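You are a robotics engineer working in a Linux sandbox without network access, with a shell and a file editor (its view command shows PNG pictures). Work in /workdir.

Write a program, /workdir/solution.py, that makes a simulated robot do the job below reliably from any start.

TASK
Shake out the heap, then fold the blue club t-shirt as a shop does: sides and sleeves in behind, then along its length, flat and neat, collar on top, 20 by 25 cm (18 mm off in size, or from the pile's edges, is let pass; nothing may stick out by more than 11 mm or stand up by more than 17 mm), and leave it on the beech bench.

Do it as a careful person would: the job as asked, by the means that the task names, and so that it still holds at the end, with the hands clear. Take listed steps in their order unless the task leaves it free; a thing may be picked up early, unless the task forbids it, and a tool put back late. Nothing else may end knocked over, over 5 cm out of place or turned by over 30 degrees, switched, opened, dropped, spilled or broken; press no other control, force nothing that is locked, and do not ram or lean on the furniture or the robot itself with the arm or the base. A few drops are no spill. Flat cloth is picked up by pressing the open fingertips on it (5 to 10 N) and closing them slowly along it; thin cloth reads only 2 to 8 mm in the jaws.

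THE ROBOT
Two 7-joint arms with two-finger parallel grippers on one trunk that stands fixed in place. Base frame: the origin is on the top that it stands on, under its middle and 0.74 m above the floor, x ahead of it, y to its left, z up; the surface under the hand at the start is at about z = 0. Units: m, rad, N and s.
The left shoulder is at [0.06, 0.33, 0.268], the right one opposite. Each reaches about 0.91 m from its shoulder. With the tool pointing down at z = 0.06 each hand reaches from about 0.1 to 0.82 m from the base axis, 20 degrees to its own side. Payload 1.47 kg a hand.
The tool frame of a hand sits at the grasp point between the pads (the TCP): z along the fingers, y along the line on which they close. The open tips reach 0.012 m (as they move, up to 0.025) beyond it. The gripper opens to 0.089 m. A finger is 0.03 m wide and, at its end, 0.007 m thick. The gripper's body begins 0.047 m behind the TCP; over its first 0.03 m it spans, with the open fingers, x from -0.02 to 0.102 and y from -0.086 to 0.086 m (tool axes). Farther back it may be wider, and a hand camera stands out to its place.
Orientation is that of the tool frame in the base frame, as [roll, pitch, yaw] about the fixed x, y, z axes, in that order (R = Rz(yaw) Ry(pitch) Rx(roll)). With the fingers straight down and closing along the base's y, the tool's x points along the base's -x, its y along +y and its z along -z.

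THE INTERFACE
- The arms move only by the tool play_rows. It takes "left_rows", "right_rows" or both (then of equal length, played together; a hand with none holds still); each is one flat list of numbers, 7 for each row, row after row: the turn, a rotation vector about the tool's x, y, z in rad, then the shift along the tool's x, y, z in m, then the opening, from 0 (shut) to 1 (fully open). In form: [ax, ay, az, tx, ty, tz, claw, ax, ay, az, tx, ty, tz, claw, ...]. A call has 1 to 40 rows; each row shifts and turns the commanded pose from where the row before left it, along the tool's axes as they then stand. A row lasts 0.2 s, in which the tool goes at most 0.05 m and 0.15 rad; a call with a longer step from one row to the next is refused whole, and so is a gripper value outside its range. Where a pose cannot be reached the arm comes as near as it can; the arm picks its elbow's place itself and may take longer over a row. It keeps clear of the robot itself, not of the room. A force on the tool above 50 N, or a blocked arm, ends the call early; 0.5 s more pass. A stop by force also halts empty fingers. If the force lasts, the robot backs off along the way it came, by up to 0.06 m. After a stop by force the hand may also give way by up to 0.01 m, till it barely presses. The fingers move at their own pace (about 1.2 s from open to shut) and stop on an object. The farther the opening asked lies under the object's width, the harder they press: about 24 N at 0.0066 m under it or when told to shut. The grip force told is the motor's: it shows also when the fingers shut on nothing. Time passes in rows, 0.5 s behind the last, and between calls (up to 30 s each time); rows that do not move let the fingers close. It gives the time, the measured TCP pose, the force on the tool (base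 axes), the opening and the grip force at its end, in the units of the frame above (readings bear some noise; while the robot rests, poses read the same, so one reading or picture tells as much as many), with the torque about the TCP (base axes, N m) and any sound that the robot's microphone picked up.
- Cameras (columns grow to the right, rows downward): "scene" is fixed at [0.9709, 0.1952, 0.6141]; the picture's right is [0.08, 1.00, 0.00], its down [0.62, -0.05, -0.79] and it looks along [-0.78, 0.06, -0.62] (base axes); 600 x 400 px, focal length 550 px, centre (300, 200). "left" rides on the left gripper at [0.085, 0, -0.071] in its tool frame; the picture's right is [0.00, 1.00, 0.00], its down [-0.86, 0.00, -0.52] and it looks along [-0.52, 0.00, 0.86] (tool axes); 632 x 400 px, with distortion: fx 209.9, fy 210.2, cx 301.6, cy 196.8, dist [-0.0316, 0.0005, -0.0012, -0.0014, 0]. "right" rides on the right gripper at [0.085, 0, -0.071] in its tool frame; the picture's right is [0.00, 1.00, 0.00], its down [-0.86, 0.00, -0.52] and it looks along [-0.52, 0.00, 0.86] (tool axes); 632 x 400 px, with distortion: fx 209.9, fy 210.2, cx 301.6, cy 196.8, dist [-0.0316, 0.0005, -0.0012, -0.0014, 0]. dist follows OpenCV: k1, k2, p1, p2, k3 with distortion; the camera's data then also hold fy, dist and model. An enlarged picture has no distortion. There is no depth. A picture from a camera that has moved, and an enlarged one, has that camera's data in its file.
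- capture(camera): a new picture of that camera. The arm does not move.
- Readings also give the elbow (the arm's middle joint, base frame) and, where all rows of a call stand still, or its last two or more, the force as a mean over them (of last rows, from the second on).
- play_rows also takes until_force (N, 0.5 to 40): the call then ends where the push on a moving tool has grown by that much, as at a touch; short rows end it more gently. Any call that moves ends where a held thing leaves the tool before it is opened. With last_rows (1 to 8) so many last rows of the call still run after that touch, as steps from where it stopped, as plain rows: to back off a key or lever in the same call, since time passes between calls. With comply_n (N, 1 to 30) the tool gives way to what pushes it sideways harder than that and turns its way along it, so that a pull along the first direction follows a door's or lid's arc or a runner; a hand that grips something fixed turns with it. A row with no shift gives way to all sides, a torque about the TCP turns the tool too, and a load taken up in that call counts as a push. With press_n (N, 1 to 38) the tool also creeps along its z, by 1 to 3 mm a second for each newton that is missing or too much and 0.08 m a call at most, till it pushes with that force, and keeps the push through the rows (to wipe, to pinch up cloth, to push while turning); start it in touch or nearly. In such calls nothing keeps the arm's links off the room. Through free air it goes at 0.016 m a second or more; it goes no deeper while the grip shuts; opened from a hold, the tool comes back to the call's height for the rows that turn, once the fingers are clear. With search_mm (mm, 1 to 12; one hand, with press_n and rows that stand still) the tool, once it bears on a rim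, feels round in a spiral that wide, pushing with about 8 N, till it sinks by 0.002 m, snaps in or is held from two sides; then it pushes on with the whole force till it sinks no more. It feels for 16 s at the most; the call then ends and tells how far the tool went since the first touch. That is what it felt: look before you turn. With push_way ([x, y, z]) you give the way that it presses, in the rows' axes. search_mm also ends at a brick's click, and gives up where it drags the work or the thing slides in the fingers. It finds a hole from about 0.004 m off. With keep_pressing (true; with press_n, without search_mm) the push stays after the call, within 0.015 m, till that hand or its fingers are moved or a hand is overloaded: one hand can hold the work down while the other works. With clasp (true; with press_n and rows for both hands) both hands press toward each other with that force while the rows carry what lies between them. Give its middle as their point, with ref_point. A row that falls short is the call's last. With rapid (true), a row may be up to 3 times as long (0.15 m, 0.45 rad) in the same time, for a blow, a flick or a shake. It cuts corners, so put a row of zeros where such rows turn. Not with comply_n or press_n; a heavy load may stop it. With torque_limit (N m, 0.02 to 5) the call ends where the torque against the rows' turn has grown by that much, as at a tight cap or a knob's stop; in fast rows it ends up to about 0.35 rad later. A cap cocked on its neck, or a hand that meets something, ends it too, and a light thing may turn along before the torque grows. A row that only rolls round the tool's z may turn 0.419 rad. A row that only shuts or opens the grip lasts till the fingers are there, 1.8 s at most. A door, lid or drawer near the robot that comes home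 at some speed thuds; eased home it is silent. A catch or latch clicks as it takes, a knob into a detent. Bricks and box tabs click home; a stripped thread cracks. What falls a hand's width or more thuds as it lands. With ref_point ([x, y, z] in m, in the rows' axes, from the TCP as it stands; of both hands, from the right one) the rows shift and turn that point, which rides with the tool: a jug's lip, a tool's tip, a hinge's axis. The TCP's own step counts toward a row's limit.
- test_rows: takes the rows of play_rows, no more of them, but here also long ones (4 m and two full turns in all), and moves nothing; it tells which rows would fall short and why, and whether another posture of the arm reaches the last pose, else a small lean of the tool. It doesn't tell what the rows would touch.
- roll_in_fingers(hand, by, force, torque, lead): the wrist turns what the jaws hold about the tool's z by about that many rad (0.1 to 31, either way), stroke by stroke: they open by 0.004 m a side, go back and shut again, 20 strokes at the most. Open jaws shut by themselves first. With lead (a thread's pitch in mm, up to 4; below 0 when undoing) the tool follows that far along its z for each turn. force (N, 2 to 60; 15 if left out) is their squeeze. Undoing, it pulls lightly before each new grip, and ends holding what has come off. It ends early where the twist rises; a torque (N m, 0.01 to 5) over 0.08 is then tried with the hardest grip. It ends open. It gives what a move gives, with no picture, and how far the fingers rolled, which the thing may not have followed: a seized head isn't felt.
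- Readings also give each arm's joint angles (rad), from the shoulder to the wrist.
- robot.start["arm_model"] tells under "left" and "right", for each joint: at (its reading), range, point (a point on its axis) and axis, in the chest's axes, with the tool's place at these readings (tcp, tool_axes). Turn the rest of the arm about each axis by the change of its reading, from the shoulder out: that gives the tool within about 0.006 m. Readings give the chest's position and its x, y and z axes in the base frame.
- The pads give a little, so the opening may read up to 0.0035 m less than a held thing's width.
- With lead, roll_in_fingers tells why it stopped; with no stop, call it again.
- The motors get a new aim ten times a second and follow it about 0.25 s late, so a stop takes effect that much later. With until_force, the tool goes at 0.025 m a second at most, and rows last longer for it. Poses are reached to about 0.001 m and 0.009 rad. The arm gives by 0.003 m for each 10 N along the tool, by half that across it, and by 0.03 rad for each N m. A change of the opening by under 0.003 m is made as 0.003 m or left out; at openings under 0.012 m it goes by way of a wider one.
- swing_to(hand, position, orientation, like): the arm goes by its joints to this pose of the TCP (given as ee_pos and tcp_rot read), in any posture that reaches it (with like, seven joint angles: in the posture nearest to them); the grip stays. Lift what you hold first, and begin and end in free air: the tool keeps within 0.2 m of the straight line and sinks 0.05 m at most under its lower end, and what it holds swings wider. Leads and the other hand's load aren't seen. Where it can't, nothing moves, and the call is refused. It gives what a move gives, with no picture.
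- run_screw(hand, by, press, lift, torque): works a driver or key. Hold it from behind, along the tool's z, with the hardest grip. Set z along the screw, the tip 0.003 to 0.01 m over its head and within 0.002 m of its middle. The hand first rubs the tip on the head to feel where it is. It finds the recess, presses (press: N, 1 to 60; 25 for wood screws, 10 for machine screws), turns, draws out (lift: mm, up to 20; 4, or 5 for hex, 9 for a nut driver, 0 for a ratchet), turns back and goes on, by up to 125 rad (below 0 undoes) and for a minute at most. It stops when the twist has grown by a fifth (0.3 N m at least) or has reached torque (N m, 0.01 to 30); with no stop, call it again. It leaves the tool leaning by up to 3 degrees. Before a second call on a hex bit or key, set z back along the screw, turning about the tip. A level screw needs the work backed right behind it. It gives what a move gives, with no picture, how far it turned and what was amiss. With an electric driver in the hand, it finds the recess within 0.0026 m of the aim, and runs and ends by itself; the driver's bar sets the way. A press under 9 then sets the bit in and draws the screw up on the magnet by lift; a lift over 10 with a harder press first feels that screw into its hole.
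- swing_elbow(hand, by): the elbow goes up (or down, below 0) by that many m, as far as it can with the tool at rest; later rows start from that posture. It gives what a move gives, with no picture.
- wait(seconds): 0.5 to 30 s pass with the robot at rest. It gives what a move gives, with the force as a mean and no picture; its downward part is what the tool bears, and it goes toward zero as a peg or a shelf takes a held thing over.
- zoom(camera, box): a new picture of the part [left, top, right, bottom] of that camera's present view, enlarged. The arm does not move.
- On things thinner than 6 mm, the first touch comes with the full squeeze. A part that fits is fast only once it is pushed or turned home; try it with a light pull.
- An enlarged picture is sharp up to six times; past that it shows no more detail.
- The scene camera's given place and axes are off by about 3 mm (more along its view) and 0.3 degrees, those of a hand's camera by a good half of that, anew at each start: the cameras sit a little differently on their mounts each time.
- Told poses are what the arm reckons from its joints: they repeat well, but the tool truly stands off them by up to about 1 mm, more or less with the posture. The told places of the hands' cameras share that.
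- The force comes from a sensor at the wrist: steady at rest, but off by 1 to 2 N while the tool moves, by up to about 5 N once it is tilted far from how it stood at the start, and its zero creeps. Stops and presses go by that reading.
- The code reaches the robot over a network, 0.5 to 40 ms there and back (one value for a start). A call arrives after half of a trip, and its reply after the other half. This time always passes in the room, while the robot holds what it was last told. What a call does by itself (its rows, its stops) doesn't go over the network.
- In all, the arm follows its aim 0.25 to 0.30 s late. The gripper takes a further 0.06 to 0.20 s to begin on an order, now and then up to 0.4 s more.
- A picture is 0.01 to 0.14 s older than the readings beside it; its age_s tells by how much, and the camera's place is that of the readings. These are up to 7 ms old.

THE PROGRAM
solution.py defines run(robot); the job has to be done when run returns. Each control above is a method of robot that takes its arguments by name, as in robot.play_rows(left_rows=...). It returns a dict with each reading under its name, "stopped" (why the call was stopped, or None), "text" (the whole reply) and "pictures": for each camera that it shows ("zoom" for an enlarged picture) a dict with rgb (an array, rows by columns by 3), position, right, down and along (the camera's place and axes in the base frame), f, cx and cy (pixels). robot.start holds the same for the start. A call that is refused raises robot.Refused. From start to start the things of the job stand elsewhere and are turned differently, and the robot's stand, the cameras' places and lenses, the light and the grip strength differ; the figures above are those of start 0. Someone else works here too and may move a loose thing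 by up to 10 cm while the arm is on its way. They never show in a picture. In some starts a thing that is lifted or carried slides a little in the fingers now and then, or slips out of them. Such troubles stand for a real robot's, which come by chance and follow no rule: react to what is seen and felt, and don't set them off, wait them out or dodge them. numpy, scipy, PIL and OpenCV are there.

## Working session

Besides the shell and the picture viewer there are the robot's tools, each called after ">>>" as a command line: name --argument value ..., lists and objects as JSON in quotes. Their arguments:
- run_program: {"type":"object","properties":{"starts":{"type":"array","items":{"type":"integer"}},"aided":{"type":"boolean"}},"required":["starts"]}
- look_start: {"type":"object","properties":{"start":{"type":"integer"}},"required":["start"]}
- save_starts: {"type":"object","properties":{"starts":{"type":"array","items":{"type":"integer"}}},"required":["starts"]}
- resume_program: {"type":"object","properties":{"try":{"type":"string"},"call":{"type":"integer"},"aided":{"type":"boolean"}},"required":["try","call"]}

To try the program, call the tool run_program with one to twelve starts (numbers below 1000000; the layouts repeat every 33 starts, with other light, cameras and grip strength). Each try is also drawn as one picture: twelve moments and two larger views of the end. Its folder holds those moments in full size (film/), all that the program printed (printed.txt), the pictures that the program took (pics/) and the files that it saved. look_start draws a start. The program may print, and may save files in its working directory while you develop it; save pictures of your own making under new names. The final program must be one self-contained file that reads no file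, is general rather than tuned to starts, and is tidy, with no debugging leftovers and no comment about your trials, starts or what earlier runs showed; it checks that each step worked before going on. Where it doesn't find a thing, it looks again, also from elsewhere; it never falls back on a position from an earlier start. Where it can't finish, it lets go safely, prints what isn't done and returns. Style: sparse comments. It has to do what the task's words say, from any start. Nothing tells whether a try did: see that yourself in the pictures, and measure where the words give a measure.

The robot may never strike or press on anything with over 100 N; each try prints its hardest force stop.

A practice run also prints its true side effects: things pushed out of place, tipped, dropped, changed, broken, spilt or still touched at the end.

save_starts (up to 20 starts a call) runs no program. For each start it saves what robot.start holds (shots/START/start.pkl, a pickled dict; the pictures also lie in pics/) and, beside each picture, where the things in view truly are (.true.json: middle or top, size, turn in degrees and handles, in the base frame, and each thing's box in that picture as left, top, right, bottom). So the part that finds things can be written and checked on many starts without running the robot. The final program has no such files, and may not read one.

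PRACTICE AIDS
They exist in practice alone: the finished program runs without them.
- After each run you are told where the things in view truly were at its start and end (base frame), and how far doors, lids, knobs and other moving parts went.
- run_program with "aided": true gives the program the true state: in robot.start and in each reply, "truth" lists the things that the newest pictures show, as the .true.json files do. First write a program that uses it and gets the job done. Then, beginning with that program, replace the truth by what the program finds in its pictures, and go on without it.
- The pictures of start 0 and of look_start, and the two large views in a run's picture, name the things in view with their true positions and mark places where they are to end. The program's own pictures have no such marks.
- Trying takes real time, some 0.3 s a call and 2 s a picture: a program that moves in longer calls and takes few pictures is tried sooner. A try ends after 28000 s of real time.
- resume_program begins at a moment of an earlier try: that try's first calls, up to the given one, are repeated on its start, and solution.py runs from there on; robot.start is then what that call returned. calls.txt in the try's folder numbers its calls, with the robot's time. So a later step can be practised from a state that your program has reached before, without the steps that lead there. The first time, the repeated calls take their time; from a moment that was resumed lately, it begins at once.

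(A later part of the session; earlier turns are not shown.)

```bash
cd /workdir && cat src/c_hold.py
```

```text
OPEN = 0.5           # opening from which a pinch closes
NIP = 0.03           # cloth that a small pinch on an edge gathers
TUCKED = 0.034       # how far from the edge such a pinch ends
LOOSE = 0.18         # opening at which the fingers stroke an edge flat
CREST = 0.018        # height of the pinched ridge over the fingertips
HEM_EDGE, TOP_EDGE = np.array([0.112, 0]), np.array([0.112, 0.463])
INSET = np.array([0, 0.016])
Plan = namedtuple("Plan", "cost grips ways")


class Grip:
    """A pinch at xy that raises a ridge along the given direction; the hand drifts by shift as it closes."""

    def __init__(self, xy, ridge, shift=(0, 0), own=None, claw=OPEN):
        self.xy, self.ridge, self.shift, self.own, self.claw = xy, ridge, np.array(shift, float), own, claw


def corner_grip(corner, own=None):
    return Grip(corner.xy - 0.019 * corner.out, corner.out, -0.007 * corner.out, own)


def pinch_poses(bench, grips):
    poses, cost = upright(bench, {h: (g.xy, 0.008, g.ridge) for h, g in grips.items()})
    return {h: lifted(p + bite(p), claw=grips[h].claw) for h, p in poses.items()}, cost


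class Flip:
    """Two pinches on an edge, carried over a fold while the rest stays on the bench, and then stroked flat."""
    hem = None

    def __init__(self, edges, toward, arcs, stroke, sink=0.0):
        self.toward = toward
        self.grips = [Grip(e + (TUCKED - NIP / 2) * toward, perp(toward), NIP / 2 * toward, claw=NIP / 0.089) for e in edges]
        self.paths = [[(0, 0.008)] + [(NIP / 2 + x, z) for x, z in (*arc, (arc[-1][0] + stroke, arc[-1][1] - sink))]
                      for arc in arcs]

    def dealt(self, bench, steps):
        """For both ways of dealing out the hands: the strain at these steps, the grips, and each hand's poses."""
        for order in (HANDS, HANDS[::-1]):
            found = [upright(bench, {h: (g.xy + col(path[i][0]) * self.toward, path[i][1], g.ridge)
                                     for h, g, path in zip(order, self.grips, self.paths)}, 0.02) for i in steps]
            yield Plan(sum(f[1] for f in found), dict(zip(order, self.grips)), {h: [f[0][h] for f in found] for h in HANDS})

    def strain(self, bench):
        return np.min([plan.cost for plan in self.dealt(bench, self.telling)], 0)

    def plans(self, bench):
        steps = range(len(self.paths[0]))
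        found = sorted(self.dealt(bench, steps), key=lambda plan: plan.cost)
        for plan, hand in itertools.product(found, HANDS):
            first, *rest = (p + bite(plan.ways[hand][0]) for p in plan.ways[hand])
            plan.ways[hand] = [lifted(first, claw=NIP / 0.089)] + [lifted(p, p[2] + 0.012 * norm(p[4:6])) for p in rest]
        return [plan for plan in found if plan.cost < 0.08 * len(steps)]


class SecondSide(Flip):
    """The side that still lies open goes over the fold line, by its hem corner and its sleeve."""
    kind, telling = "second", (0, -1)

    def __init__(self, edges, fold, toward):
        radii = [dot(fold - edge, toward) - TUCKED for edge in edges]
        arcs = [[(x * radius, z * radius + low * x / 2) for x, z in ((0.4, 0.45), (1, 0.85), (1.6, 0.5), (2, 0))]
                for radius, low in zip(radii, (0.014, 0.018))]
        super().__init__(edges, toward, arcs, 0.045)


class HalfFold(Flip):
    """The shoulders rise, drawing the hem along behind them, and go down on the hem."""
    kind, telling = "half", (0, 2, -1)

    def __init__(self, edges, hem, collar, toward):
        self.root = (edges[0] + edges[1]) / 2 + TUCKED * toward
        self.hem = hem - 0.105 * toward
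        end = dot(self.hem - self.root, toward) - dot(self.root - collar, toward) + 0.012
        arc = [(0, 0.1), (0, 0.23), (end - 0.2, 0.2), (end - 0.09, 0.125), (end - 0.03, 0.06), (end, 0.03)]
        super().__init__(edges, toward, [arc, arc], 0.055, 0.007)

    def following(self, p, hem):
        """The pose moved and turned along with the hem, which has slid to where it is seen."""
        turn = wrap(heading(hem - self.root) - heading(self.hem - self.root))
        return pose(hem + (p[:2] - self.hem) @ np.array([way(turn), perp(way(turn))]), p[2], p[3] + turn, p[4:6])


class Cone:
    """One pinch to hang the shirt from."""
    kind = "cone"

    def __init__(self, hand, grip):
        self.hand, self.grips = hand, {hand: grip}
        self.sort = self.kind, hand

    def plans(self, bench):
        return plan_cone(bench, self.hand, HANDS)


class Hold:
    """Two pinches and how the cloth is to be laid down, in (toward the left hand, behind the hands)."""
    taut, shakes, wipe, sides = True, 2, 0.0, (1, -1)

    def __init__(self, left, right):
        self.grips = {"left": left, "right": right}
        self.line = left.xy - right.xy
        self.span = norm(self.line)

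    def plans(self, bench):
        return plan_lay(bench, self)


class BlindHold(Hold):
    """By two corners of unknown kind."""
    kind = sort = "blind"

    def __init__(self, left, right):
        super().__init__(left, right)
        self.span = min(self.span + 0.02, 0.54)
        self.drop = np.interp(self.span, (0.32, 0.5), (0.43, 0.32))
        self.path = trailing(self.drop, 0.07)
        self.cloth = [(x * np.interp(b, (0, 1), (self.span / 2 + 0.02, 0.15)), b * self.drop, 1 - 0.5 * b)
                      for x in (-1, -0.5, 0, 0.5, 1) for b in (0, 0.33, 0.67, 1)]

    def look_ahead(self, places):
        for s in (1, -1):
            ends = [placed(places, s * self.span / 2, 0), placed(places, -s * 0.1, 0.25)]
            places.cost += 0.6 * pinch_strain(places.bench, *ends[::s], unit(ends[0] - ends[1]))


class SideHold(Hold):
    """By the hem and the shoulder of one side, to lay the shirt front up with the other side trailing flat.

    With swap it is laid so that the hands can change ends for the next hold."""
    kind, front, drag = "side", True, 0.08

    def __init__(self, left, right, tee, swap=False):
        super().__init__(left, right)
        self.span, self.middle = norm(left.own - right.own), (left.own + right.own) / 2
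        across = unit(left.own - right.own)
        self.axes = np.array([across, perp(across) * np.sign(across[1])])
        self.collar_hand = HANDS[bool(across[1] < 0) != swap]
        self.path = trailing(self.local(TEE)[:, 1].max(), self.drag)
        body = [(u, v, 0.7) for u in (-0.177, -0.09, 0, 0.12) for v in (0, 0.12, 0.24, 0.35, 0.47)]
        sleeve = [(-u, v, 0.4) for u, v in (CUFF, SLEEVE, (0.22, 0.4))]
        self.cloth = [(*self.local((u, v)), weight) for u, v, weight in body + sleeve]
        same_face = np.sign(dot(perp(-tee.right), self.line))
        self.sides = [int(same_face if tee.front == self.front else -same_face)]
        self.site = self.collar_hand, -self.sides[0] if swap else self.sides[0]
        self.sort = self.site, swap

    def local(self, uv):
        return (np.array(uv) - self.middle) @ self.axes.T - [0, CREST]

    def laid(self, place):
        """The shirt as it will lie, with the trailing side as its right."""
        hem, up, right = (placed(place, *self.local(uv)) for uv in ((0, 0), (0, 1), (-1, 0)))
        return Tee(hem, up - hem, right - hem, self.front)

    def look_ahead(self, places):
        tee = self.laid(places)
        ends = [tee.at(TOP_EDGE - INSET), tee.at(HEM_EDGE + INSET)]
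        places.cost += 3 * pinch_strain(places.bench, *ends[::SIDE[self.collar_hand]], tee.up)


class FirstSide(SideHold):
    """By the ends of a fold line, to lay the shirt front down with that side lying folded on its back."""
    kind, taut, shakes, wipe, front, drag = "first", False, 1, 0.03, False, 0.06

    def __init__(self, left, right, tee):
        super().__init__(left, right, tee)
        self.path[-1] = (0, 0.01)

    def look_ahead(self, places):
        bench, tee = places.bench, self.laid(places)
        for failed in bench.shunned:
            places.cost += 0.05 * np.exp(-((norm(tee.hem - failed.hem) + 0.3 * norm(tee.up - failed.up)) / 0.06) ** 2)
        edges = [tee.at(HEM + [0, 0.02]), tee.at(SLEEVE)]
        places.cost += 1.5 * SecondSide(edges, tee.at((WIDTH / 2, 0)), -tee.right).strain(bench)
        places.keep(1000)
        tee = self.laid(places)
        half = HalfFold([tee.at((u, 0.473)) for u in (-0.08, 0.08)], tee.hem, tee.at((0, COLLAR[1])), -tee.up)
        places.cost += 1.5 * half.strain(bench)
        if bench.tub_home:
            pile = [half.hem + tee.turned((u, v)) for u in (-0.1, 0, 0.1) for v in (0, 0.12, 0.24)]
            places.cost += 2 * over(-0.01, beyond_tub(np.array(pile) - bench.tub_home[0], bench.tub_home[1])).max(0)


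def fold_sites(bench):
    """What the whole fold would cost, for each hand at the collar and each way of laying the first side."""
    costs = {}
    for hand, s in itertools.product(HANDS, (1, -1)):
        tee = Tee(np.zeros(2), np.array([0, 1.0]), np.array([s, 0.0]), True)
        ends = [Grip(tee.at(own), tee.up, own=own) for own in (TOP_EDGE - INSET, HEM_EDGE + INSET)]
        hold = FirstSide(*ends[::SIDE[hand]], tee)
        costs[hold.site] = plan_lay(bench, hold)[0].cost
    note("SITES", {k: round(float(v), 3) for k, v in costs.items()})  # dev
    return costs


def edge_anchor(shape, tee, own):
    """How surely the seen outline runs along the flat shirt's hem or shoulder at own, and a pinch there."""
    part = np.argsort(norm(TEE_RING - own))[:7]
    weight, seen = tee.match(shape, part, 0.016)
    up = np.array([0, 1 if own[1] > 0.2 else -1])
    out = tee.turned(up)
    point = tee.at(own) + out * np.median(dot(seen - tee.at(TEE_RING[part]), out))
    return np.mean(weight), Grip(point - INSET[1] * out, out, own=own - INSET * up)


def corner_anchor(shape, tee, own):
    """How well a seen corner matches that one of the flat shirt, and a pinch there."""
    out = unit(own - [0, 0.2])

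    def match(corner):
        return np.exp(-(norm(corner.xy - tee.at(own)) / 0.085) ** 2 - (1 - dot(corner.out, tee.turned(out))) ** 2 / 0.3)

    corner = max(shape.corners, key=match)
    return match(corner), corner_grip(corner, own - 0.019 * out)


def side_anchors(shape, tee):
    """The likeliest pinches at the hem and at the shoulder of the shirt's right side, as (sureness, grip)."""
    def best(anchors, shares):
        return sorted(((share * sure, grip) for (sure, grip), share in zip(anchors, shares)), key=lambda a: -a[0])[:3]

    hem = [edge_anchor(shape, tee, np.array([u, 0])) for u in (0.075, 0.1, 0.125, 0.15)] + [corner_anchor(shape, tee, HEM)]
    top = [edge_anchor(shape, tee, np.array([u, np.interp(u, (0.066, SEAM[0], SLEEVE[0]), (0.478, SEAM[1], SLEEVE[1]))]))
           for u in (0.075, 0.1, 0.135, 0.18)] + [corner_anchor(shape, tee, SLEEVE)]
    return best(hem, (0.8, 1, 0.97, 0.9, 0.85)), best(top, (0.85, 1, 0.95, 0.75, 0.45))


def flat_side(shape, tee):
    """The outline fitted to the hem, side and shoulder on its right, and how well the worst of them fits."""
    u, v = TEE_RING.T
    stretches = ((v < 0.002) & (u > -0.03), (np.abs(u - HEM[0]) < 0.002) & (v < 0.27), (v > 0.43) & (u > -0.03) & (u < 0.18))
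    snug = tee.snug(shape, np.any(stretches, 0), (0.02, 0.015, 0.01, 0.008, 0.008))
    fits = [snug.match(shape, part, 0.008)[0].mean() for part in stretches]
    note("  flat side", np.array(fits))  # dev
    return snug, min(fits)


def first_sides(shape, tee):
    """The holds at the fold line of the right side, if that side lies flat and square."""
    tee, fit = flat_side(shape, tee)
    sure, grips = zip(*(edge_anchor(shape, tee, own) for own in (HEM_EDGE, TOP_EDGE)))
    note("  fold line", fit, np.array(sure))  # dev
    return [FirstSide(*grips[::s], tee) for s in (1, -1) if fit > 0.45 and min(sure) > 0.75]


def second_side(shape, tee):
    """The fold of the open side, if the first side lies straight and the open one flat."""
    tee, fit = flat_side(shape, tee)
    own, out = tee.own(shape.outline), shape.out @ np.array([tee.right, tee.up]).T
    folded = own[(own[:, 0] < -0.05) & (own[:, 1] > 0.03) & (own[:, 1] < 0.43)]
    if fit < 0.4 or len(folded) < 100:
        return None
    slope, offset = np.polyfit(folded[:, 1], folded[:, 0], 1)
    wavy = np.abs(folded[:, 0] - offset - slope * folded[:, 1]).max()
    ends = offset + slope * np.array([0, TOP_EDGE[1]])
    spill = -TEE_GRID.at(TEE_DEPTH, own).min()
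    sleeve = np.argmax(own[:, 0] - 0.5 * np.abs(own[:, 1] - SLEEVE[1]))
    note("FIRST", fit, wavy, ends, spill, own[sleeve])  # dev
    if wavy > 0.012 or np.abs(ends + WIDTH / 2).max() > 0.019 or np.ptp(ends) > 0.024 or own[sleeve, 0] < 0.2:
        return None
    side = own[(out[:, 0] > 0.7) & (own[:, 0] > 0.13) & (np.abs(own[:, 1] - 0.03) < 0.02), 0]
    edges = [tee.at((np.median(side) if len(side) else HEM[0], 0.02)), shape.outline[sleeve] - 0.004 * tee.right]
    toward = -unit(tee.turned((1, -slope)))
    return SecondSide(edges, tee.at((offset, 0)) - (WIDTH - 0.003) * toward, toward)


def half_fold(shape, up):
    """The fold along the length, if the side folds have left a neat strip."""
    box = Box(shape, up)
    own = box.outline
    note("STRIP", box.size, box.proud, box.filled, [np.round([own[m, 0].min(), own[m, 0].max()], 3).tolist() for m in (np.abs(own[:, 1] - v) < 0.02 for v in (-0.2, -0.1, 0, 0.1, 0.19)) if m.any()])  # dev
    if abs(box.size[0] - WIDTH) > 0.014 or box.size[1] < 0.46 or max(box.proud[0], box.proud[2]) > 0.012:
        return None
    top = own[own[:, 1] > box.size[1] / 2 - 0.06]
    sides = own[np.abs(own[:, 1] - box.size[1] / 2 + 0.055) < 0.015, 0]
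    edges = [box.at(u, top[np.argsort(np.abs(top[:, 0] - u))[:5], 1].max()) for u in (sides.min() + 0.022, sides.max() - 0.022)]
    return HalfFold(edges, box.at(0, -box.size[1] / 2), box.at(0, top[:, 1].max()), -box.up)
```

```bash
cd /workdir && cat src/d_ops.py src/e_main.py
```

```text
PRESS = 7
EMPTY = 0.0007       # jaws narrower than this hold nothing
# Poses of the left hand from which the bench is viewed; the right hand mirrors them.
SURVEYS = np.array([[pose((0.3, 0.15), 0.48, 0, (0.28, 0), 1), pose((0.42, 0.27), 0.48, 0, (0.45, 0), 1),
                     pose((0.28, 0.59), 0.46, 0.5, (0.1, 0.15), 1)],
                    [pose((0.36, 0.42), 0.48, 0.3, (0.4, 0.2), 1), pose((0.32, 0.2), 0.48, 0, (0, 0), 1),
                     pose((0.45, 0.15), 0.42, -0.4, (0.5, -0.2), 1)]])


def resting(hand, turn=0.25):
    return pose(SHOULDER[hand] + 0.36 * way(turn * SIDE[hand]), 0.33, turn * SIDE[hand], claw=1)


def hovers(poses):
    """Poses in free air over those given, drawn apart if they are close."""
    line = poses["left"][:2] - poses["right"][:2] if len(poses) == 2 else np.zeros(2)
    found = {}
    for hand, p in poses.items():
        xy, z = p[:2] + SIDE[hand] * unit(line) * over(0.34, norm(line)) / 2, max(p[2], CLEAR_Z)
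        out = unit(xy - SHOULDER[hand])
        found[hand] = pose(xy, z, p[3], p[4:6] + out * dot(airborne(hand, xy, z)[4:6] - p[4:6], out), p[6])
    return found


def part(ways, index):
    return {h: w[index] for h, w in ways.items()}


class Handler:
    """Looks at the shirt, picks it up and puts it down."""

    def __init__(self, robot):
        self.arms = Arms(robot)
        self.bench, self.spot, self.held, self.barred = None, None, [], set()

    def survey(self):
        """Maps the bench and finds the shirt on it, from further places if need be."""
        pics = []
        for views in SURVEYS:
            for p in views:
                self.go({h: p * [1, s, 1, s, 1, s, 1] for h, s in SIDE.items()})
                pics += [self.arms.picture(h) for h in HANDS]
            try:
                self.bench = Bench(pics, self.bench)
            except Trouble:
                continue
            self.spot = self.bench.grid.points()[self.bench.shirt].mean(0)
            return
        raise Stuck("the shirt is not to be seen on the bench")

    def view(self, hand):
        out = self.spot - SHOULDER[hand]
        xy = SHOULDER[hand] + unit(out) * np.clip(norm(out) - 0.03, 0.34, 0.52)
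        if norm(xy) < 0.24:
            xy = np.array([np.sqrt(0.24 ** 2 - xy[1] ** 2), xy[1]])
        sight = self.spot - xy - 0.06 * unit(out)
        lean = 0.3 * unit(out) + unit(sight) * np.arctan2(norm(sight), 0.63)
        self.go({other(hand): resting(other(hand)), hand: pose(xy, 0.51, heading(out), lean, 1)})
        return self.arms.picture(hand)

    def go(self, goals):
        travel = self.arms.travel
        return travel(goals) or travel({h: resting(h) for h in HANDS}) and travel(goals)

    def look(self):
        """Views the whole shirt from above with one hand, the other standing aside."""
        arms, grid = self.arms, Grid(*WORLD, 0.004)
        if self.spot is None:
            self.survey()
        for _ in range(3):
            hand = min(HANDS, key=lambda h: abs(norm(self.spot - SHOULDER[h]) - 0.47))
            whole, self.spot = self.view(hand), None
            found = Shape.find(whole, grid)
            xy, near = grid.points()[found], morph(found, cv2.MORPH_DILATE, 3)
            self.spot = (xy.min(0) + xy.max(0)) / 2
            cut = near & (sample(past_fingers(whole), grid.pixels(whole)) == 0)
            if cut.sum() < 8:
                break
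            note("  cut off", cut.sum())  # dev
            self.spot += 0.05 * unit(grid.points()[cut].mean(0) - self.spot)
        pixels = grid.pixels(whole)[near]
        low, size, tile = pixels.min(0), np.ptp(pixels, axis=0), np.array([142, 90])
        count = np.ceil((size - 6) / (tile - 6)).astype(int)
        tiles = []
        for index in np.ndindex(*count):
            corner = low + size / 2 - tile / 2 + (index - (count - 1) / 2) * (tile - 6)
            corner = np.clip(corner, 0, np.array(whole["rgb"].shape[1::-1]) - tile)
            if ((pixels > corner + 3) & (pixels < corner + tile - 3)).all(1).any():
                tiles.append(arms.zoom(hand, [*corner, *(corner + tile)]))
        shape = Shape(whole, tiles)
        self.looks = getattr(self, "looks", 0) + 1  # dev
        pickle.dump((whole, tiles, getattr(arms, "truth", None)), open(f"look{self.looks:02d}.pkl", "wb"))  # dev
        note("LOOK", self.looks, arms.state["clock"], hand, "area", shape.area, [{k: v for k, v in t.items() if k in ("lies_open", "top_z", "own_corners", "neck") or k == "centre" and "tub" in t["name"]} for t in getattr(arms, "truth", [])])  # dev
        if self.bench.tub_moved([whole, arms.picture(other(hand))]):
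            self.survey()
        return shape

    def poise(self, ways):
        """Takes the hands over their first poses; gives the ways as the arms can go them from there, or None."""
        for turned in turn_wrists(self.bench, ways)[:2]:
            goals = {h: resting(h, 0.9) for h in HANDS if h not in turned} | hovers(part(turned, 0))
            key = np.round([*goals.values(), *part(turned, -1).values()], 2).tobytes()
            if key not in self.barred and self.go(goals) and self.arms.can({h: [lifted(w[0], w[0][2] + 0.04), *w] for h, w in turned.items()}):
                return turned
            self.barred.add(key)

    def pinch(self, poses, grips):
        arms = self.arms
        arms.move({h: [lifted(p, p[2] + 0.04), p] for h, p in poses.items()})
        count = 1 + int(max(norm(g.shift) for g in grips.values()) / 0.0072)
        paths = {}
        for hand, grip in grips.items():
            p = arms.pose(hand)
            paths[hand] = [p] * 4 + [pose(p[:2] + t * grip.shift, p[2], p[3], p[4:6], (1 - t) * p[6])
                                     for t in np.linspace(0, 1, count + 1)[1:]]
        arms.play(paths, press_n=PRESS)
        self.check_hold(grips)

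    def check_hold(self, hands):
        if min(self.arms.gap(h) for h in hands) < EMPTY:
            raise Trouble("the fingers are empty")

    def release(self, hands, wipe=np.zeros(2), claw=OPEN):
        """Opens the fingers, drawing them along wipe so that the pinched ridge lies down, and lifts them clear."""
        ways = {}
        for hand in hands:
            p = self.arms.pose(hand)
            z = max(p[2], 0.025 * norm(p[4:6]) + 0.006)
            ways[hand] = [pose(p[:2] + t * wipe, z, p[3], p[4:6], claw) for t in ((0.1, 0.3, 0.65, 1) if wipe.any() else (0,))]
            ways[hand] += [lifted(ways[hand][-1], z + rise, max(claw, OPEN)) for rise in (0.02, 0.06)]
        clear = hovers(part(ways, -1))
        self.arms.move({h: w + [clear[h]] for h, w in ways.items()})

    def shake(self, ways, count):
        paths = self.arms.paths(ways, 0.08, 0.3)
        for path in paths.values():
            top = path[-1]
            low = lifted(top, top[2] - 0.09)
            path += [top] + [low, low, top, top] * count
        self.arms.play(paths, rapid=True)

    @staticmethod
    def cone_way(hand, start, place):
        yaw = heading(place.trail) + np.pi * round((start[3] - heading(place.trail)) / np.pi)
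        shaken = placed(place, 0, 0.35)
        toward = shaken - start[:2]
        points = [start, airborne(hand, start[:2] + unit(toward) * min(0.1, norm(toward)), max(start[2], 0.25), start[3]),
                  airborne(hand, shaken, CONE + 0.04, yaw)]
        return points + [airborne(hand, placed(place, 0, behind), z, yaw) for behind, z in CONE_PATH]

    def lay_cone(self, hand, points):
        self.shake({hand: points[1:3]}, 2)
        self.check_hold([hand])
        self.arms.move({hand: points[3:]}, 0.06)
        self.release([hand])
        self.spot, self.held = (points[3][:2] + points[-1][:2]) / 2, [points[-1][:2]]

    def cone(self, hold, place):
        """Lifts the shirt by one point, shakes it out and trails it along the bench; False if out of reach."""
        (hand, start), = pinch_poses(self.bench, hold.grips)[0].items()
        ways = self.poise({hand: self.cone_way(hand, start, place)})
        if ways:
            self.pinch(part(ways, 0), hold.grips)
            self.lay_cone(hand, ways[hand])
        return bool(ways)

    @staticmethod
    def carry_ways(hold, place, starts, width):
        """The hands' ways from their pinches: up, over to where the cloth is shaken, and down along the hold's path."""
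        top, turn = hold.path[0][1], wrap(heading(place.across) - heading(hold.line))
        middle, shaken = (starts["left"][:2] + starts["right"][:2]) / 2, placed(place, 0, top / 2)
        steps = [(middle + share * (shaken - middle), z, share) for share, z in ((0.05, top / 2), (0.45, top + 0.02), (1, top + 0.04))]
        steps += [(placed(place, 0, behind), z, 1) for behind, z in hold.path]
        ways = {h: [p] for h, p in starts.items()}
        for (centre, z, share), hand in itertools.product(steps, HANDS):
            xy = centre + SIDE[hand] * width / 2 * way(heading(hold.line) + turn * share)
            p = airborne(hand, xy, z, starts[hand][3] + turn * share)
            ways[hand].append(lifted(p, max(z, 0.005 + 0.025 * norm(p[4:6]))))
        return ways

    def carry(self, hold, place):
        """Lifts the shirt by two points, shakes it out and lays it down at the place; False if out of reach."""
        arms, starts = self.arms, pinch_poses(self.bench, hold.grips)[0]
        reached = self.poise(self.carry_ways(hold, place, starts, hold.span))
        if not reached:
            return False

        def spanning(width):
            ways = self.carry_ways(hold, place, starts, width)
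            return {h: [np.r_[p[:3], q[3], p[4:]] for p, q in zip(ways[h], reached[h])] for h in HANDS}

        self.pinch(part(reached, 0), hold.grips)
        width = min(hold.span, norm(hold.line)) - 0.015 if hold.taut else hold.span
        arms.move(part(spanning(width), slice(1, 4)), 0.08 if hold.taut else 0.045)
        if hold.taut:
            apart = place.across * (hold.span + 0.07 - width) / 2
            arms.move({h: [arms.pose(h) + np.r_[SIDE[h] * apart, np.zeros(5)]] for h in HANDS}, 0.005, until_force=2.5)
            width = norm(arms.pose("left")[:2] - arms.pose("right")[:2]) - 0.016
            note("  taut", hold.span, norm(hold.line), width + 0.016)  # dev
        ways = spanning(width)
        self.shake(part(ways, slice(3, 4)), hold.shakes)
        self.check_hold(HANDS)
        arms.picture("scene")  # dev
        arms.move({h: [w[4], *w[4:]] for h, w in ways.items()}, 0.045 if hold.taut else 0.035)
        if not hold.taut: [arms.picture(c) for c in ("scene", "left", "right")]  # dev
        self.release(HANDS, -hold.wipe * place.trail)
        self.spot, self.held = placed(place, 0, hold.path[0][1] / 2), [w[-1][:2] for w in ways.values()]
        return True

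    def flip(self, fold, plan):
        """Carries an edge over its fold; False if out of reach."""
        arms, ways = self.arms, self.poise(plan.ways)
        if not ways:
            return False
        self.pinch(part(ways, 0), plan.grips)
        [arms.picture(c) for c in ("left", "right")]  # dev
        ways = {h: [lifted(p, claw=0) for p in w[1:]] for h, w in ways.items()}
        if fold.hem is not None:
            arms.move(part(ways, slice(3)), 0.025)
            self.check_hold(HANDS)
            arms.picture("scene")  # dev
            offsets = [d for d in (hem_offset(arms.picture(h), fold.hem, fold.toward) for h in HANDS) if d is not None]
            shift = np.r_[np.mean(offsets or [0]) * fold.toward, np.zeros(5)]
            ways = {h: [p + shift for p in w[3:]] for h, w in ways.items()}
        arms.move(ways, 0.025)
        self.check_hold(HANDS)
        [arms.picture(c) for c in ("scene", "left", "right")]  # dev
        self.release(HANDS, fold.wipe * fold.toward, V["loose"])
        self.spot, self.held = self.spot + 0.1 * fold.toward, []
        return True

    def slide_tub(self, worth):
        """Slides the tub by its wall to the free place that is worth most, and maps the bench anew."""
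        arms, goals = self.arms, self.bench.tub_places()
        if not len(goals):
            return
        plans = []
        for cost, hand, first, last in plan_tub(self.bench, goals):
            cost = cost - worth(goals)
            plans.append((cost.min(), hand, [lifted(first, claw=0.6), last[cost.argmin()]]))
        for cost, hand, points in sorted(plans, key=lambda plan: plan[0])[:5]:
            note("  slide", cost, hand, *points)  # dev
            ways = self.poise({hand: points})
            if not ways:
                continue
            first, last = ways[hand]
            if not self.bench.tub_moved([arms.picture(h) for h in HANDS]) and not arms.move({hand: [lifted(first, 0.11)]}):
                if not arms.move({hand: [first]}, 0.01, until_force=5):
                    arms.play({hand: [lifted(first, claw=0)]})
                    self.check_hold([hand])
                    arms.move({hand: [last]}, 0.025)
                self.release([hand], claw=0.6)
            break
        self.survey()

    def recover(self):
        """Puts down whatever is still held, and takes the hands clear."""
        arms = self.arms
        holding = [h for h in HANDS if arms.claw[h] < 0.1 and arms.gap(h) > EMPTY and arms.pose(h)[2] > 0.12]
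        keeper = max(holding, key=arms.gap, default=None)
        try:
            self.release([h for h in HANDS if h != keeper])
            if keeper:
                arms.travel({other(keeper): resting(other(keeper), 0.9)})
                for place in plan_cone(self.bench, keeper, HANDS):
                    points = self.cone_way(keeper, arms.pose(keeper), place)
                    if max(knock(self.bench, p) for p in points[1:]) < 0.01 and arms.can({keeper: points[1:]}):
                        return self.lay_cone(keeper, points)
                arms.move({keeper: [airborne(keeper, WORK_SPOT, z, arms.pose(keeper)[3]) for z in (0.45, 0.12)]})
                self.release([keeper])
        except (Trouble, arms.robot.Refused) as trouble:
            note("recover:", str(trouble))  # dev
            arms.open_hands()


CRAMPED = 0.06       # cost of the best folding site beyond which the tub is in the way
MOST_MOVES = 45


class Folder(Handler):
    """Decides from each look what to do next."""

    def __init__(self, robot):
        super().__init__(robot)
        self.sites, self.tee, self.done, self.failed, self.slides = None, None, [None], [], 0

    def survey(self):
        super().survey()
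        self.sites = None

    def make_room(self):
        """Finds where the folds can be made, sliding the tub aside if there is no such place."""
        while self.sites is None:
            self.sites = fold_sites(self.bench)
            bench = self.bench
            home = bench.tub_home or bench.tub
            if min(self.sites.values()) > CRAMPED and bench.tub and norm(bench.tub[0] - home[0]) < 0.04 and self.slides < 3:
                self.slides, bench.tub_home = self.slides + 1, home
                self.slide_tub(lambda xy: dot(xy, unit(home[0] - WORK_SPOT)))

    def restore_tub(self):
        for _ in range(4):
            home = self.bench and self.bench.tub_home
            if not home:
                return True
            try:
                self.survey()
                if self.bench.tub and norm(self.bench.tub[0] - home[0]) < 0.035:
                    return True
                if self.bench.tub:
                    self.slide_tub(lambda xy: -10 * norm(xy - home[0]))
            except (Trouble, self.arms.robot.Refused) as trouble:
                note("TROUBLE", str(trouble))  # dev
                self.recover()
        return False

    def repeats(self, kind):
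        return len(list(itertools.takewhile(lambda k: k == kind, self.done[::-1])))

    def detour(self, site):
        """What folding at this site costs over the best one, counted in moves."""
        return 30 * (self.sites[site] - min(self.sites.values()))

    def identify(self, shape):
        """How the shirt lies, if that can be told."""
        if self.done[-1] in ("first", "second"):
            tee = self.tee.snug(shape)
            tee.rate(shape)
            note("  expected", tee.score, tee.spill, tee.front)  # dev
            if tee.spill < 0.006:
                return tee
        if self.done[-1] not in ("cone", None) and shape.area > 0.07:
            tee = recognise(shape)
            note("  tee", tee.score, tee.front, tee.printed * 1e3)  # dev
            if tee.score > 0.6:
                return tee

    def folds(self, shape, tee):
        """The folds that the shirt is ready for."""
        if self.done[-1] == "second":
            yield half_fold(shape, self.tee.up)
        elif self.done[-1] == "first" and tee:
            yield second_side(shape, self.tee)
        if tee and tee.front:
            holds = [hold for side in (tee, tee.other_side()) for hold in first_sides(shape, side)]
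            for hold in sorted(holds, key=lambda hold: self.sites[hold.site]):
                note("  first", hold.site, self.detour(hold.site), float(pinch_poses(self.bench, hold.grips)[1]))  # dev
                if self.detour(hold.site) < 1.2 and pinch_poses(self.bench, hold.grips)[1] < 0.07:
                    yield hold

    def side_holds(self, shape, tee):
        """Holds by one side, each with the number of moves that the job is then likely to take."""
        doubt = np.interp(tee.score, (0.6, 0.85), (1, 0)) * (self.done[-1] not in ("first", "second"))
        for side in (tee, tee.other_side()):
            for (a, hem), (b, top) in itertools.product(*side_anchors(shape, side)):
                for pair, swap in itertools.product(((hem, top), (top, hem)), (False, True)):
                    hold = SideHold(*pair, side, swap)
                    hand, turn = hold.site
                    ahead = min(self.detour((hand, turn)), 1 + self.detour((hand, -turn)), 2.5)
                    if min(a, b) > 0.25:
                        yield 4 + ahead + doubt + 2 * (1 - min(a, b)) + 0.5 * (1 - max(a, b)) + 0.7 * over(self.repeats("side"), 2), hold

    def blind_holds(self, shape):
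        """Holds by corners, the farther from where the shirt last hung the better."""
        corners, held = shape.corners, self.held
        if len(held) == 2:
            depths = [abs(dot(c.xy - held[0], perp(unit(held[0] - held[1])))) for c in corners]
        else:
            depths = [norm(c.xy - (held[0] if held else shape.middle)) for c in corners]
        ends = [min(corners, key=lambda c: norm(c.xy - xy)) for xy in held]
        for corner, depth in zip(corners, depths):
            stale = 1 - (depth / max(depths)) ** 3 * np.interp(corner.turn, (0.6, 1.5), (0.7, 1))
            for hand in HANDS:
                yield 6.5 + stale, Cone(hand, corner_grip(corner))
            for end, s in itertools.product(ends, (1, -1)):
                span = norm(corner.xy - end.xy)
                if len(held) == 1:
                    moves = 5.3 + np.interp(span, (0.3, 0.4, 0.5), (9, 2.2, 0))
                else:
                    moves = 5.9 + np.interp(span, (0.15, 0.28, 0.38, 0.5), (9, 0, 0, 0.3)) + 20 * over(0.17, depth) + 0.4 * (self.repeats("blind") - 1)
                if moves < 8:
                    yield moves + 2 * stale, BlindHold(*(corner_grip(c) for c in (corner, end)[::s]))

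    def spreads(self, shape, tee):
        """The holds that may open the shirt further, most promising first."""
        queue, laying = [], {}
        for moves, hold in [*self.blind_holds(shape), *(self.side_holds(shape, tee) if tee else ())]:
            cost = pinch_poses(self.bench, hold.grips)[1]
            tried = sum(norm(g.xy - xy) < 0.015 for g in hold.grips.values() for xy in self.failed)
            if cost < (0.25 if hold.kind == "cone" else 0.1):
                queue.append((moves + 15 * cost + 0.6 * tried, hold))
        while queue:
            queue.sort(key=lambda option: option[0] + 6 * laying.get(option[1].sort, 0))
            hold = queue[0][1]
            if hold.sort in laying:
                note("  option", hold.sort, float(queue[0][0]), float(laying[hold.sort]), *[x for g in hold.grips.values() for x in (g.xy, g.own)])  # dev
                yield queue.pop(0)[1]
            else:
                laying[hold.sort] = hold.plans(self.bench)[0].cost
                note("    planned", hold.sort, float(queue[0][0]), float(laying[hold.sort]))  # dev

    def act(self, shape):
        """Makes the best move that the arms can reach."""
        V.update({k: v[RNG.integers(len(v))] for k, v in VARIANTS.items()})  # dev
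        tee = self.identify(shape)
        for hold in itertools.islice(itertools.chain(filter(None, self.folds(shape, tee)), self.spreads(shape, tee)), 16):
            make = self.flip if isinstance(hold, Flip) else self.cone if isinstance(hold, Cone) else self.carry
            for plan in hold.plans(self.bench)[:3]:
                note("  try", hold.kind, float(plan.cost), *(plan[1:] if isinstance(plan, Place) else [x for w in plan.ways.values() for x in (w[0], w[-1])]))  # dev
                try:
                    if not make(hold, plan):
                        continue
                except Trouble:
                    self.failed += [g.xy for g in getattr(plan, "grips", hold.grips).values()]
                    raise
                note("DID", hold.kind, self.arms.state["clock"], V if hold.kind in ("first", "second", "half") else "")  # dev
                if hold.kind == "first":
                    self.tee = hold.laid(plan)
                self.done, self.failed = self.done + [hold.kind], []
                return
            if isinstance(hold, Flip):
                self.bench.shunned.append(self.tee)
                self.sites = fold_sites(self.bench)
        raise Trouble("no part of the shirt is within reach")

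    def finished(self, shape):
        box = Box(shape, -self.tee.up)
        note("PILE", box.size, box.proud, box.filled, len(shape.orange), len(shape.white))  # dev
        return np.abs(box.size - [WIDTH, LENGTH]).max() < 0.016 and box.proud.max() < 0.01 and len(shape.orange) > 20

    def side_views(self):  # dev
        pic = self.arms.picture("scene")  # dev
        c = np.clip(project(pic, np.r_[self.spot, 0]), (105, 70), (495, 330))  # dev
        self.arms.zoom("scene", [*(c - (105, 70)), *(c + (105, 70))])  # dev

    def work(self):
        for _ in range(MOST_MOVES):
            try:
                if self.bench is None:
                    self.survey()
                self.make_room()
                shape = self.look()
                self.make_room()
                if self.done[-1] in ("first", "second", "half"): self.side_views()  # dev
                if self.done[-1] == "half" and self.finished(shape):
                    note("GOOD")  # dev
                    if not AGAIN or time.time() - T0 > LIMIT - 1500:  # dev
                        return True
                if time.time() - T0 > LIMIT + 900 * (self.done[-1] in ("first", "second")): break  # dev
                self.act(shape)
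            except (Trouble, self.arms.robot.Refused) as trouble:
                note("TROUBLE", str(trouble))  # dev
                self.recover()
        return False


LIMIT, AGAIN = 4500, True  # dev
VARIANTS = {"nip": (0.022, 0.03, 0.04), "wipe": (0.02, 0.04), "high": (0, 0.008), "loose": (0.2, 0.4), "wipe1": (0.025, 0.04)}  # dev
def run(robot):
    global RNG; RNG = np.random.default_rng(int(abs(robot.start["pictures"]["scene"]["position"][0]) * 1e5))  # dev
    folder = Folder(robot)
    try:
        if not folder.work():
            print("Not done: the shirt is not folded neatly.")
        if not folder.restore_tub():
            print("Not done: the tub is not back in its place.")
    except Stuck as stuck:
        print(f"Not done: {stuck}.")
```

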